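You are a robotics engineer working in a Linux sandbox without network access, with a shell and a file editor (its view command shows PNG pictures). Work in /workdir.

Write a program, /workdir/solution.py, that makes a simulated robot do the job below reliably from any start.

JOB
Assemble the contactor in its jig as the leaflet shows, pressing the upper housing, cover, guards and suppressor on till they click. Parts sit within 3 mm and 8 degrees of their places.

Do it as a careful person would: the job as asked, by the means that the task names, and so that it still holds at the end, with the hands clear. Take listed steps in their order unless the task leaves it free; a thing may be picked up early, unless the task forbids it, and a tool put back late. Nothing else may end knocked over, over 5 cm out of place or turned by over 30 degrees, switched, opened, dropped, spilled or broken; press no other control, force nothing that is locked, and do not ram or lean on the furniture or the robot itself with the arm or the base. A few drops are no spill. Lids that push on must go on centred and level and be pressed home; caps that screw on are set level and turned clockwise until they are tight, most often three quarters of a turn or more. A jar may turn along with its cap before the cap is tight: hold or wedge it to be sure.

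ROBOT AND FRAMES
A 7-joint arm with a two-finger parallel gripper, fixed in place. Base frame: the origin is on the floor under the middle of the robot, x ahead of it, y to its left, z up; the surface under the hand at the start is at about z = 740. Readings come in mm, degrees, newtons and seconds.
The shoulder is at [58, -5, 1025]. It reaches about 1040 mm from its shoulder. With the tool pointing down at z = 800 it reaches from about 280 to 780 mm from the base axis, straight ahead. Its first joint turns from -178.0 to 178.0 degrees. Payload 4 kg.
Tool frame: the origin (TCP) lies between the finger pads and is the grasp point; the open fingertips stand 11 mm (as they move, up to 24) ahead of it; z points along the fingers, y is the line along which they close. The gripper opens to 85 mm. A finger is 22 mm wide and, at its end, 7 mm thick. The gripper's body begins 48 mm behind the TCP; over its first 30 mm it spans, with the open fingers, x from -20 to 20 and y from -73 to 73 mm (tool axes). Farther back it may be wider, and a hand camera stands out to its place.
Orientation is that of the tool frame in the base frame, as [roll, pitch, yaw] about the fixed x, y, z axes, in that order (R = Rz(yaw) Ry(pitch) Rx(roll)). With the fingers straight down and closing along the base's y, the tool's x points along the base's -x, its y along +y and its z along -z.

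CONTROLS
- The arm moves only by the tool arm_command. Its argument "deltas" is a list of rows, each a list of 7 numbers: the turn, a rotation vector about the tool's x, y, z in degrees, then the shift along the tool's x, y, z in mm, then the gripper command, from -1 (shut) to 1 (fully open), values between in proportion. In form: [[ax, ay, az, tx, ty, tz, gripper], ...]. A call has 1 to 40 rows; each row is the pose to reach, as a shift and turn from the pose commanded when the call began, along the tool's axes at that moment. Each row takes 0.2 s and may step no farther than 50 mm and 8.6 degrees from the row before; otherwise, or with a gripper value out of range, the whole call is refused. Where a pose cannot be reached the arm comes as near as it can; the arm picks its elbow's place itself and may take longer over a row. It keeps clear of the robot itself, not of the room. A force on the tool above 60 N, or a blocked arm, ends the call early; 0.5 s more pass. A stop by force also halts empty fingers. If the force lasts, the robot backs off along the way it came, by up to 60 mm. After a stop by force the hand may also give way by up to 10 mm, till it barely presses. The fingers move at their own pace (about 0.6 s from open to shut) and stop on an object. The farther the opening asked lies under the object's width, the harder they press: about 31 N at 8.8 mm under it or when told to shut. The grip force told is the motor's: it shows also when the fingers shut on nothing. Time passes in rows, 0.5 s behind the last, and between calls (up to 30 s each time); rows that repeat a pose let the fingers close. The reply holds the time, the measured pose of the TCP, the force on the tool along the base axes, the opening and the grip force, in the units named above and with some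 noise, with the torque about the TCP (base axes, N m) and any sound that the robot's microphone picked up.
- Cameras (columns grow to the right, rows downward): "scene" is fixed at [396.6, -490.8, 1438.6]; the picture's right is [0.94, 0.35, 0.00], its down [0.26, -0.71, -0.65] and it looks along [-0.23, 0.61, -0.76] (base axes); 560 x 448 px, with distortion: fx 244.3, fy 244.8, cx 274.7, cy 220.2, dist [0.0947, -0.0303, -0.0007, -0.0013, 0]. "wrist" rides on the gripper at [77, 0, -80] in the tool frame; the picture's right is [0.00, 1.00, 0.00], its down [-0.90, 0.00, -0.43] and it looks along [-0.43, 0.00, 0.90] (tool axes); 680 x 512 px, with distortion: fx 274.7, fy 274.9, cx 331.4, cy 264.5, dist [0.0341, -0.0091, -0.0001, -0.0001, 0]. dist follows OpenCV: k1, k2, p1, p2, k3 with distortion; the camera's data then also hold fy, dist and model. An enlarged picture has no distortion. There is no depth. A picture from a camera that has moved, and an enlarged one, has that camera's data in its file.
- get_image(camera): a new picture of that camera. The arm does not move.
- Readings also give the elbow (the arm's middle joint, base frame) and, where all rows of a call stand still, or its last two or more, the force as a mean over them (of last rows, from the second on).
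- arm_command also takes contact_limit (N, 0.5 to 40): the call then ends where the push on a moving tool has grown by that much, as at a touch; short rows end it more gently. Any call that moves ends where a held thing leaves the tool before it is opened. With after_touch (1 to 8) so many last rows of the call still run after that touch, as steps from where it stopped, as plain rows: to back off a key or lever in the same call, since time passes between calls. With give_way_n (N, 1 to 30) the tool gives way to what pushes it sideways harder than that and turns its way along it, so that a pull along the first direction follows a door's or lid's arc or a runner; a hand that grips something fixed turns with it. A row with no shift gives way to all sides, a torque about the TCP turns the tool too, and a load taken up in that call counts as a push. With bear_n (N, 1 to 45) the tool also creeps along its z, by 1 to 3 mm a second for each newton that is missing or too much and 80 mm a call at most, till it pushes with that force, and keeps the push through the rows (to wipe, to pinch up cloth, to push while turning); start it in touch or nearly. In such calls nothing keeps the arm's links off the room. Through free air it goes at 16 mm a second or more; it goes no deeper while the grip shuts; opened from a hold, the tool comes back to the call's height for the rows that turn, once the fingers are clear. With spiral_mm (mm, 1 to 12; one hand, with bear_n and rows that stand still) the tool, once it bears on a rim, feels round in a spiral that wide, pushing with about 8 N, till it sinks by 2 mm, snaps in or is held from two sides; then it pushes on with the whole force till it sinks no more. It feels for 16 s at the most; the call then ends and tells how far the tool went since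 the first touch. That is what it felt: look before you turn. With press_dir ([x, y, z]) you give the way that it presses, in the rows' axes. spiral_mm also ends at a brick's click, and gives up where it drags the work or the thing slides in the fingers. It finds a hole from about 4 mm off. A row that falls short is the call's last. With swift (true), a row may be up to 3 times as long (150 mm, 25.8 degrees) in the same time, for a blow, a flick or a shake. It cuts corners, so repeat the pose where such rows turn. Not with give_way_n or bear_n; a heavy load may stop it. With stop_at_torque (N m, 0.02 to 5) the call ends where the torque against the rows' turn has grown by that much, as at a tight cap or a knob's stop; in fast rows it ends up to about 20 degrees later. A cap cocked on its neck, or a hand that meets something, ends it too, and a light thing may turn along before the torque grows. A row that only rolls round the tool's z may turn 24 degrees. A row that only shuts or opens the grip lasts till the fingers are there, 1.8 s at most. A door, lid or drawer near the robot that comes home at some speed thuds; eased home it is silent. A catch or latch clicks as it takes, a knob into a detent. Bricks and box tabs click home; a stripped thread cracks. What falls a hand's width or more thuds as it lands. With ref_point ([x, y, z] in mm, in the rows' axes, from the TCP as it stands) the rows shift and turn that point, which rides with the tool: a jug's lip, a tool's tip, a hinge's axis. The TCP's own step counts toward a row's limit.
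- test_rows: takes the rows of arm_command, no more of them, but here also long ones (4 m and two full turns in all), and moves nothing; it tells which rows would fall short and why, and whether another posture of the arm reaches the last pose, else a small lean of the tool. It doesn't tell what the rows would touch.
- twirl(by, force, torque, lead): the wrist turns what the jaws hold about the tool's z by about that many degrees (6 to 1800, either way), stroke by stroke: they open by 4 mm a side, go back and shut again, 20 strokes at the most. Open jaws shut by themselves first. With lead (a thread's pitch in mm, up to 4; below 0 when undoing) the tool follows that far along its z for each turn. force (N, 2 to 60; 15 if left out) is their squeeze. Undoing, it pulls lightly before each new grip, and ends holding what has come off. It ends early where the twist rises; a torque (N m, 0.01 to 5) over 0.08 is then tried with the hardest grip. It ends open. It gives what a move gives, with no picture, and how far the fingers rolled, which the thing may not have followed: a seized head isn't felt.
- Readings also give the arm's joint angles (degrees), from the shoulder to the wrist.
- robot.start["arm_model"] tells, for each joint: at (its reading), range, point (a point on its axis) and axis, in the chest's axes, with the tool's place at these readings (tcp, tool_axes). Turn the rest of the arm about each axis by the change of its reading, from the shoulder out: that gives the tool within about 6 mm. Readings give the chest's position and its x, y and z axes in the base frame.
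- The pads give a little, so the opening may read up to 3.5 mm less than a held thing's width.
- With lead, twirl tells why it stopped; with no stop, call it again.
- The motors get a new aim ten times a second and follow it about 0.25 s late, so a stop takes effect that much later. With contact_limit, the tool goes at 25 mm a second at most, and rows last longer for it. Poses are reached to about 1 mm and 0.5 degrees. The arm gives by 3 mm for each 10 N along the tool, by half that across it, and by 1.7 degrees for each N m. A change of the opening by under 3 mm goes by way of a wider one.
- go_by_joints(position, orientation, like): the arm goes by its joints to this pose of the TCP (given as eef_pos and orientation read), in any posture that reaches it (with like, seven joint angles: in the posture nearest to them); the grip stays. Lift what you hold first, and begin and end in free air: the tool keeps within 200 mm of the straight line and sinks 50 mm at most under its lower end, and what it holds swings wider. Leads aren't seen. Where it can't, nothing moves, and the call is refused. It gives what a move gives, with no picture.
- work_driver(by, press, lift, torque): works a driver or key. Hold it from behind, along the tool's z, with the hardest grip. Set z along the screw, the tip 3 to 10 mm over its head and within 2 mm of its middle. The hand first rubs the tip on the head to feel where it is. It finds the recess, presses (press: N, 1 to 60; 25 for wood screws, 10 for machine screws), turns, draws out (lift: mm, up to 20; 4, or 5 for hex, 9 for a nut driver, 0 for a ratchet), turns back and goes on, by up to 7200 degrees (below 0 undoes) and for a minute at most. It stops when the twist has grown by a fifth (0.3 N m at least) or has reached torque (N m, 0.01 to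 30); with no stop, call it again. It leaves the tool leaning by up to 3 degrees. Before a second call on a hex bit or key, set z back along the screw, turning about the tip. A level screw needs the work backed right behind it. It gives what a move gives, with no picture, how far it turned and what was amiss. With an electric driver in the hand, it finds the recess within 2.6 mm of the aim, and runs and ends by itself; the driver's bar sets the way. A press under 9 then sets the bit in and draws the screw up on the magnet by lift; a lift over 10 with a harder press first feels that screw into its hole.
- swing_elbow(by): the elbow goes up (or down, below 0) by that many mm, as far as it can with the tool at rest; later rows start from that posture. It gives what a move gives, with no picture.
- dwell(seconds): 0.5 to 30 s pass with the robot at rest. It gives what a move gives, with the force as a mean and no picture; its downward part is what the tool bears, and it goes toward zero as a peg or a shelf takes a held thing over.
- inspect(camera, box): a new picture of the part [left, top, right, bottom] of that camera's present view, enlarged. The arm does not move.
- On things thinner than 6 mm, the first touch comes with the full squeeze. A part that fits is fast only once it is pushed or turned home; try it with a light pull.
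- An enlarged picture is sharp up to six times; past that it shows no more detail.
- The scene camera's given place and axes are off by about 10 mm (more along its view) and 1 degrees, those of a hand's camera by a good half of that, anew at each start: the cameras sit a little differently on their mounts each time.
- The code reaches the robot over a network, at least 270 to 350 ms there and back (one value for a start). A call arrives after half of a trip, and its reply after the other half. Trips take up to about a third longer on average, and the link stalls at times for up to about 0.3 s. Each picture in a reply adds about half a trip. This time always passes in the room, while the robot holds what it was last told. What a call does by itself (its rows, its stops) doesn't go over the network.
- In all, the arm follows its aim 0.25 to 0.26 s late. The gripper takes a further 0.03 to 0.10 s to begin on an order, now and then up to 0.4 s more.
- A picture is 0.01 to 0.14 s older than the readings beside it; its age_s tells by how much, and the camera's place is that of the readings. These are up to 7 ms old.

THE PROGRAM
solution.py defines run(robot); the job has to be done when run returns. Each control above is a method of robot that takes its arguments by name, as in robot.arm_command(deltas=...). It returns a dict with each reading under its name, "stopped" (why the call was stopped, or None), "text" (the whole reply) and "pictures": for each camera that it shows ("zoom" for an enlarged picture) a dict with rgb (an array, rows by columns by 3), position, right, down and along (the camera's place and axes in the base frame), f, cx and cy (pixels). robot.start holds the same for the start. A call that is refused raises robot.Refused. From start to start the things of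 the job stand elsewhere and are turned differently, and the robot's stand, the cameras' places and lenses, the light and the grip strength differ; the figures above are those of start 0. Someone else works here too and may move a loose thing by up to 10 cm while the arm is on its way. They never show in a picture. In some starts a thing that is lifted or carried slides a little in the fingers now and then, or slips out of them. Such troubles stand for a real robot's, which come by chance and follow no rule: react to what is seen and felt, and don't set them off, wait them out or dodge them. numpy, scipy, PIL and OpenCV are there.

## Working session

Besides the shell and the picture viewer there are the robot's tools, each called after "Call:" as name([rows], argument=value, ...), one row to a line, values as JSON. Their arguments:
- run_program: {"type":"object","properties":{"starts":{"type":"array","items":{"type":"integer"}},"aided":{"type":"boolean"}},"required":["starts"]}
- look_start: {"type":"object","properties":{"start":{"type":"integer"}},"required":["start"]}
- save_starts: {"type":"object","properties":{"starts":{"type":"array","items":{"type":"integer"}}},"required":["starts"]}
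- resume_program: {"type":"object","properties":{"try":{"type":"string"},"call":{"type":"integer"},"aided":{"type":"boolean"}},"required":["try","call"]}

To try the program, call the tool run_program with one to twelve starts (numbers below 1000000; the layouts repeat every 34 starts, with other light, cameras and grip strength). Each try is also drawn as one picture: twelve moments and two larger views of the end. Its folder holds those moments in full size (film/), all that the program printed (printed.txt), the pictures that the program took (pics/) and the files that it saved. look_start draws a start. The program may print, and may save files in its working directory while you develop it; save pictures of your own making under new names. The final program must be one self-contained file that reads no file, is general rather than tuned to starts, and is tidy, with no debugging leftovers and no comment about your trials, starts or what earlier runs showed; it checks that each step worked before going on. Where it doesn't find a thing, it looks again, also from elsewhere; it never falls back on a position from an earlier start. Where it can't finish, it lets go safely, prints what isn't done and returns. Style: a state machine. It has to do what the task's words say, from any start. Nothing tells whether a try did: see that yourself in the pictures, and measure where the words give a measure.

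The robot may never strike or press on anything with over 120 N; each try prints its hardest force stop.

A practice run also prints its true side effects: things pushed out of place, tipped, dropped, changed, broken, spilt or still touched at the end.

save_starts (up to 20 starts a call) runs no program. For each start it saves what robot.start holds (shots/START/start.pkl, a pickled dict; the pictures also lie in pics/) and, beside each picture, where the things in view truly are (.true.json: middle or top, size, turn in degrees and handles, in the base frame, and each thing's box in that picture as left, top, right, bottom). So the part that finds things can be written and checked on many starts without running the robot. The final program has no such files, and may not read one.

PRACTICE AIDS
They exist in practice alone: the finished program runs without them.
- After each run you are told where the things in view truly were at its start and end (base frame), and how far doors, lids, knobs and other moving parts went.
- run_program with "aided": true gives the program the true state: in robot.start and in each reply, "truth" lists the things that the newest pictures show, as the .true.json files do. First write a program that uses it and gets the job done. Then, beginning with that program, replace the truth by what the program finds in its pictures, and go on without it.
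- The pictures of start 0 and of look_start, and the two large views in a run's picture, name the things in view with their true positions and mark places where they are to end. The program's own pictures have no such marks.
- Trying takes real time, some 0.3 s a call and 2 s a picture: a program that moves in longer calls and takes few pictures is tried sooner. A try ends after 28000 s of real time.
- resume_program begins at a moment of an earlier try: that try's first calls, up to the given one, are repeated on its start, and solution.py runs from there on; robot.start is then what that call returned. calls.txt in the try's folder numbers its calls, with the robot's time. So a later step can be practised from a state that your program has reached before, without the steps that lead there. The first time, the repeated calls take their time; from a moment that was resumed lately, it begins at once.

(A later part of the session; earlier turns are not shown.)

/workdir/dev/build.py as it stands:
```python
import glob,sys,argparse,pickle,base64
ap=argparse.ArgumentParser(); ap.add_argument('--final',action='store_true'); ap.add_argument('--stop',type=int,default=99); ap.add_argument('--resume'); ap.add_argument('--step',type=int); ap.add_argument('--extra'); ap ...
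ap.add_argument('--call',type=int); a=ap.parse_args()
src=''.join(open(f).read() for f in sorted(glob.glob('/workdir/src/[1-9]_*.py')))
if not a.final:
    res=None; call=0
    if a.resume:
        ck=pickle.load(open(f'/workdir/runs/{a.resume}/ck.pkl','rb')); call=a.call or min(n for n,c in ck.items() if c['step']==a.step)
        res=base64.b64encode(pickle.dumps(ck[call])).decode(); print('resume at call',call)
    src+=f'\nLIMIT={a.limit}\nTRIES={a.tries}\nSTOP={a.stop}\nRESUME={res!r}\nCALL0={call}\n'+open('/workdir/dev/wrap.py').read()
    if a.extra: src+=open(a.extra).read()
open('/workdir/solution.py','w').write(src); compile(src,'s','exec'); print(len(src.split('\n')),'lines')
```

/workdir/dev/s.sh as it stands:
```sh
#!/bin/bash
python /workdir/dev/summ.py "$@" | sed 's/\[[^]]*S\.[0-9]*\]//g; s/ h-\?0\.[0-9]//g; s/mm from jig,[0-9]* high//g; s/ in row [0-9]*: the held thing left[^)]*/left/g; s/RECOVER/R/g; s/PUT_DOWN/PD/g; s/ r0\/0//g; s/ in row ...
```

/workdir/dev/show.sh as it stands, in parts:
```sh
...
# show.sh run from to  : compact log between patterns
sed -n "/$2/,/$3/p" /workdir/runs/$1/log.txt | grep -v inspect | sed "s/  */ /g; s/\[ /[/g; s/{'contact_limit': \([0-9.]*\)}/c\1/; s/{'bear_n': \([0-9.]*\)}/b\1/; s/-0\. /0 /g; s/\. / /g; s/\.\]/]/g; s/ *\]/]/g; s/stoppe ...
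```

Call:
run_program(starts=[53,54,55,57])

```text
start 53: the program ran to its end; ended at 1795 s after 728 calls; force stops 0; side effects: none; picture: runs/034_start53/film.png
truly, at the start (base frame, mm): lower housing middle [406.0, 55.0, 763.0], turned 89.0 degrees; magnet core middle [477.0, 207.0, 755.0], turned -112.0 degrees; copper coil middle [538.0, 89.0, 751.0], turned 144.0 degrees; return spring middle [576.0, 325.0, 747.0], turned 100.0 degrees; contact carrier middle [791.0, 259.0, 757.0], turned 41.0 degrees; brass terminal middle [635.0, -203.0, 748.0], turned 109.0 degrees; brass terminal middle [600.0, 88.0, 748.0], turned 23.0 degrees; brass terminal middle [703.0, -150.0, 748.0], turned 11.0 degrees; brass terminal middle [742.0, -239.0, 748.0], turned -177.0 degrees; brass terminal middle [294.0, -191.0, 748.0], turned 51.0 degrees; brass terminal middle [335.0, -152.0, 748.0], turned 120.0 degrees; contact bridge middle [727.0, -292.0, 751.0], turned 76.0 degrees; contact bridge middle [674.0, 21.0, 751.0], turned -98.0 degrees; contact bridge middle [542.0, -150.0, 751.0], turned 172.0 degrees; upper housing middle [638.0, 155.0, 758.0], turned 167.0 degrees; arc cover middle [494.0, -35.0, 755.0], turned 152.0 degrees
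truly, at the end (base frame, mm): lower housing middle [595.0, -27.0, 773.0], turned 90.0 degrees; brass terminal middle [581.0, 0.0, 819.0], turned 90.0 degrees; brass terminal middle [610.0, 0.0, 819.0], turned 90.0 degrees; brass terminal middle [580.0, -54.0, 819.0], turned -90.0 degrees; brass terminal middle [610.0, -54.0, 819.0], turned -89.0 degrees; brass terminal middle [596.0, 0.0, 819.0], turned 90.0 degrees; brass terminal middle [595.0, -54.0, 819.0], turned -90.0 degrees; upper housing middle [595.0, -27.0, 804.0], turned 90.0 degrees; arc cover middle [595.0, -27.0, 831.0], turned 90.0 degrees; finger guard middle [596.0, -62.0, 826.0], turned 90.0 degrees; finger guard middle [595.0, 8.0, 826.0], turned -89.0 degrees; surge suppressor middle [595.0, -27.0, 851.0], turned -90.0 degrees; leaflet middle [882.0, -27.0, 873.0], turned -90.0 degrees
The contactor is assembled.
dev: 19 seated, 728 calls, 2109s

start 54: the program ran to its end; ended at 1428 s after 628 calls; force stops 0; side effects: none; picture: runs/034_start54/film.png
truly, at the start (base frame, mm): lower housing middle [565.0, 494.0, 763.0], turned -119.0 degrees; magnet core middle [399.0, 353.0, 755.0], turned -54.0 degrees; copper coil middle [426.0, 497.0, 751.0], turned 21.0 degrees; return spring middle [467.0, 356.0, 747.0], turned 149.0 degrees; contact carrier middle [660.0, 430.0, 757.0], turned 162.0 degrees; brass terminal middle [700.0, 101.0, 748.0], turned -18.0 degrees; brass terminal middle [508.0, 204.0, 748.0], turned -98.0 degrees; brass terminal middle [528.0, -15.0, 748.0], turned 42.0 degrees; brass terminal middle [677.0, 21.0, 748.0], turned 10.0 degrees; brass terminal middle [427.0, 145.0, 748.0], turned 123.0 degrees; brass terminal middle [629.0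, -14.0, 748.0], turned 55.0 degrees; contact bridge middle [445.0, -145.0, 751.0], turned 62.0 degrees; contact bridge middle [495.0, 43.0, 751.0], turned -50.0 degrees; contact bridge middle [476.0, 146.0, 751.0], turned -139.0 degrees; upper housing middle [700.0, 272.0, 758.0], turned -112.0 degrees; arc cover middle [686.0, -164.0, 755.0], turned -76.0 degrees
truly, at the end (base frame, mm): lower housing middle [595.0, 173.0, 773.0], turned -90.0 degrees; brass terminal middle [596.0, 146.0, 819.0], turned -90.0 degrees; brass terminal middle [581.0, 147.0, 819.0], turned -90.0 degrees; brass terminal middle [610.0, 147.0, 819.0], turned -89.0 degrees; brass terminal middle [610.0, 200.0, 819.0], turned 91.0 degrees; brass terminal middle [595.0, 201.0, 819.0], turned 90.0 degrees; brass terminal middle [580.0, 200.0, 819.0], turned 91.0 degrees; upper housing middle [595.0, 173.0, 804.0], turned -90.0 degrees; arc cover middle [595.0, 173.0, 831.0], turned -89.0 degrees; finger guard middle [596.0, 138.0, 826.0], turned -89.0 degrees; finger guard middle [595.0, 209.0, 826.0], turned 91.0 degrees; surge suppressor middle [595.0, 173.0, 851.0], turned 91.0 degrees; leaflet middle [882.0, 173.0, 873.0], turned -90.0 degrees
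The contactor is assembled.
dev: 19 seated, 628 calls, 1614s

start 55: the program ran to its end; ended at 1512 s after 641 calls; force stops 0; side effects: none; picture: runs/034_start55/film.png
truly, at the start (base frame, mm): lower housing middle [389.0, 152.0, 763.0], turned 152.0 degrees; magnet core middle [482.0, 272.0, 755.0], turned -52.0 degrees; copper coil middle [760.0, 254.0, 751.0], turned -150.0 degrees; return spring middle [479.0, 62.0, 747.0], turned 94.0 degrees; contact carrier middle [725.0, 137.0, 757.0], turned 146.0 degrees; brass terminal middle [493.0, -73.0, 748.0], turned -9.0 degrees; brass terminal middle [637.0, -232.0, 748.0], turned -57.0 degrees; brass terminal middle [439.0, -76.0, 748.0], turned 168.0 degrees; brass terminal middle [692.0, -125.0, 748.0], turned 42.0 degrees; brass terminal middle [570.0, -239.0, 748.0], turned -87.0 degrees; brass terminal middle [491.0, -32.0, 748.0], turned 46.0 degrees; contact bridge middle [489.0, -352.0, 751.0], turned -41.0 degrees; contact bridge middle [513.0, -158.0, 751.0], turned -119.0 degrees; contact bridge middle [546.0, -356.0, 751.0], turned -158.0 degrees; upper housing middle [361.0, -14.0, 758.0], turned 73.0 degrees; arc cover middle [699.0, -351.0, 755.0], turned 133.0 degrees
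truly, at the end (base frame, mm): lower housing middle [595.0, -27.0, 773.0], turned 90.0 degrees; brass terminal middle [581.0, -54.0, 819.0], turned -90.0 degrees; brass terminal middle [611.0, -54.0, 819.0], turned -90.0 degrees; brass terminal middle [610.0, 1.0, 819.0], turned 90.0 degrees; brass terminal middle [596.0, 0.0, 819.0], turned 90.0 degrees; brass terminal middle [596.0, -54.0, 819.0], turned -89.0 degrees; brass terminal middle [581.0, 0.0, 819.0], turned 90.0 degrees; upper housing middle [595.0, -27.0, 804.0], turned -90.0 degrees; arc cover middle [595.0, -27.0, 831.0], turned 90.0 degrees; finger guard middle [595.0, 9.0, 826.0], turned -90.0 degrees; finger guard middle [596.0, -62.0, 826.0], turned 90.0 degrees; surge suppressor middle [595.0, -27.0, 851.0], turned 91.0 degrees; leaflet middle [882.0, -27.0, 873.0], turned -90.0 degrees
The contactor is assembled.
dev: 19 seated, 641 calls, 1746s

start 57: the program ran to its end; ended at 1398 s after 631 calls; force stops 0; side effects: none; picture: runs/034_start57/film.png
truly, at the start (base frame, mm): lower housing middle [402.0, 234.0, 763.0], turned 11.0 degrees; magnet core middle [486.0, 431.0, 755.0], turned -39.0 degrees; copper coil middle [312.0, 283.0, 751.0], turned -115.0 degrees; return spring middle [694.0, 36.0, 747.0], turned 115.0 degrees; contact carrier middle [728.0, 395.0, 757.0], turned -146.0 degrees; brass terminal middle [702.0, -192.0, 748.0], turned -83.0 degrees; brass terminal middle [739.0, -33.0, 748.0], turned 36.0 degrees; brass terminal middle [485.0, 195.0, 748.0], turned 3.0 degrees; brass terminal middle [510.0, 81.0, 748.0], turned -12.0 degrees; brass terminal middle [608.0, -198.0, 748.0], turned 8.0 degrees; brass terminal middle [739.0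, -149.0, 748.0], turned 2.0 degrees; contact bridge middle [690.0, -91.0, 751.0], turned -79.0 degrees; contact bridge middle [675.0, -38.0, 751.0], turned -56.0 degrees; contact bridge middle [585.0, 264.0, 751.0], turned 25.0 degrees; upper housing middle [683.0, 286.0, 758.0], turned 89.0 degrees; arc cover middle [602.0, -53.0, 755.0], turned -118.0 degrees
truly, at the end (base frame, mm): lower housing middle [595.0, 124.0, 773.0], turned -90.0 degrees; brass terminal middle [595.0, 96.0, 819.0], turned -90.0 degrees; brass terminal middle [595.0, 151.0, 819.0], turned 90.0 degrees; brass terminal middle [610.0, 97.0, 819.0], turned -90.0 degrees; brass terminal middle [610.0, 151.0, 819.0], turned 89.0 degrees; brass terminal middle [580.0, 151.0, 819.0], turned 90.0 degrees; brass terminal middle [581.0, 97.0, 819.0], turned -90.0 degrees; upper housing middle [595.0, 124.0, 804.0], turned 90.0 degrees; arc cover middle [595.0, 124.0, 831.0], turned -90.0 degrees; finger guard middle [595.0, 159.0, 826.0], turned 91.0 degrees; finger guard middle [595.0, 89.0, 826.0], turned 90.0 degrees; surge suppressor middle [595.0, 124.0, 851.0], turned -90.0 degrees; leaflet middle [882.0, 123.0, 873.0], turned -90.0 degrees
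The contactor is assembled.
dev: 19 seated, 631 calls, 1599s
```

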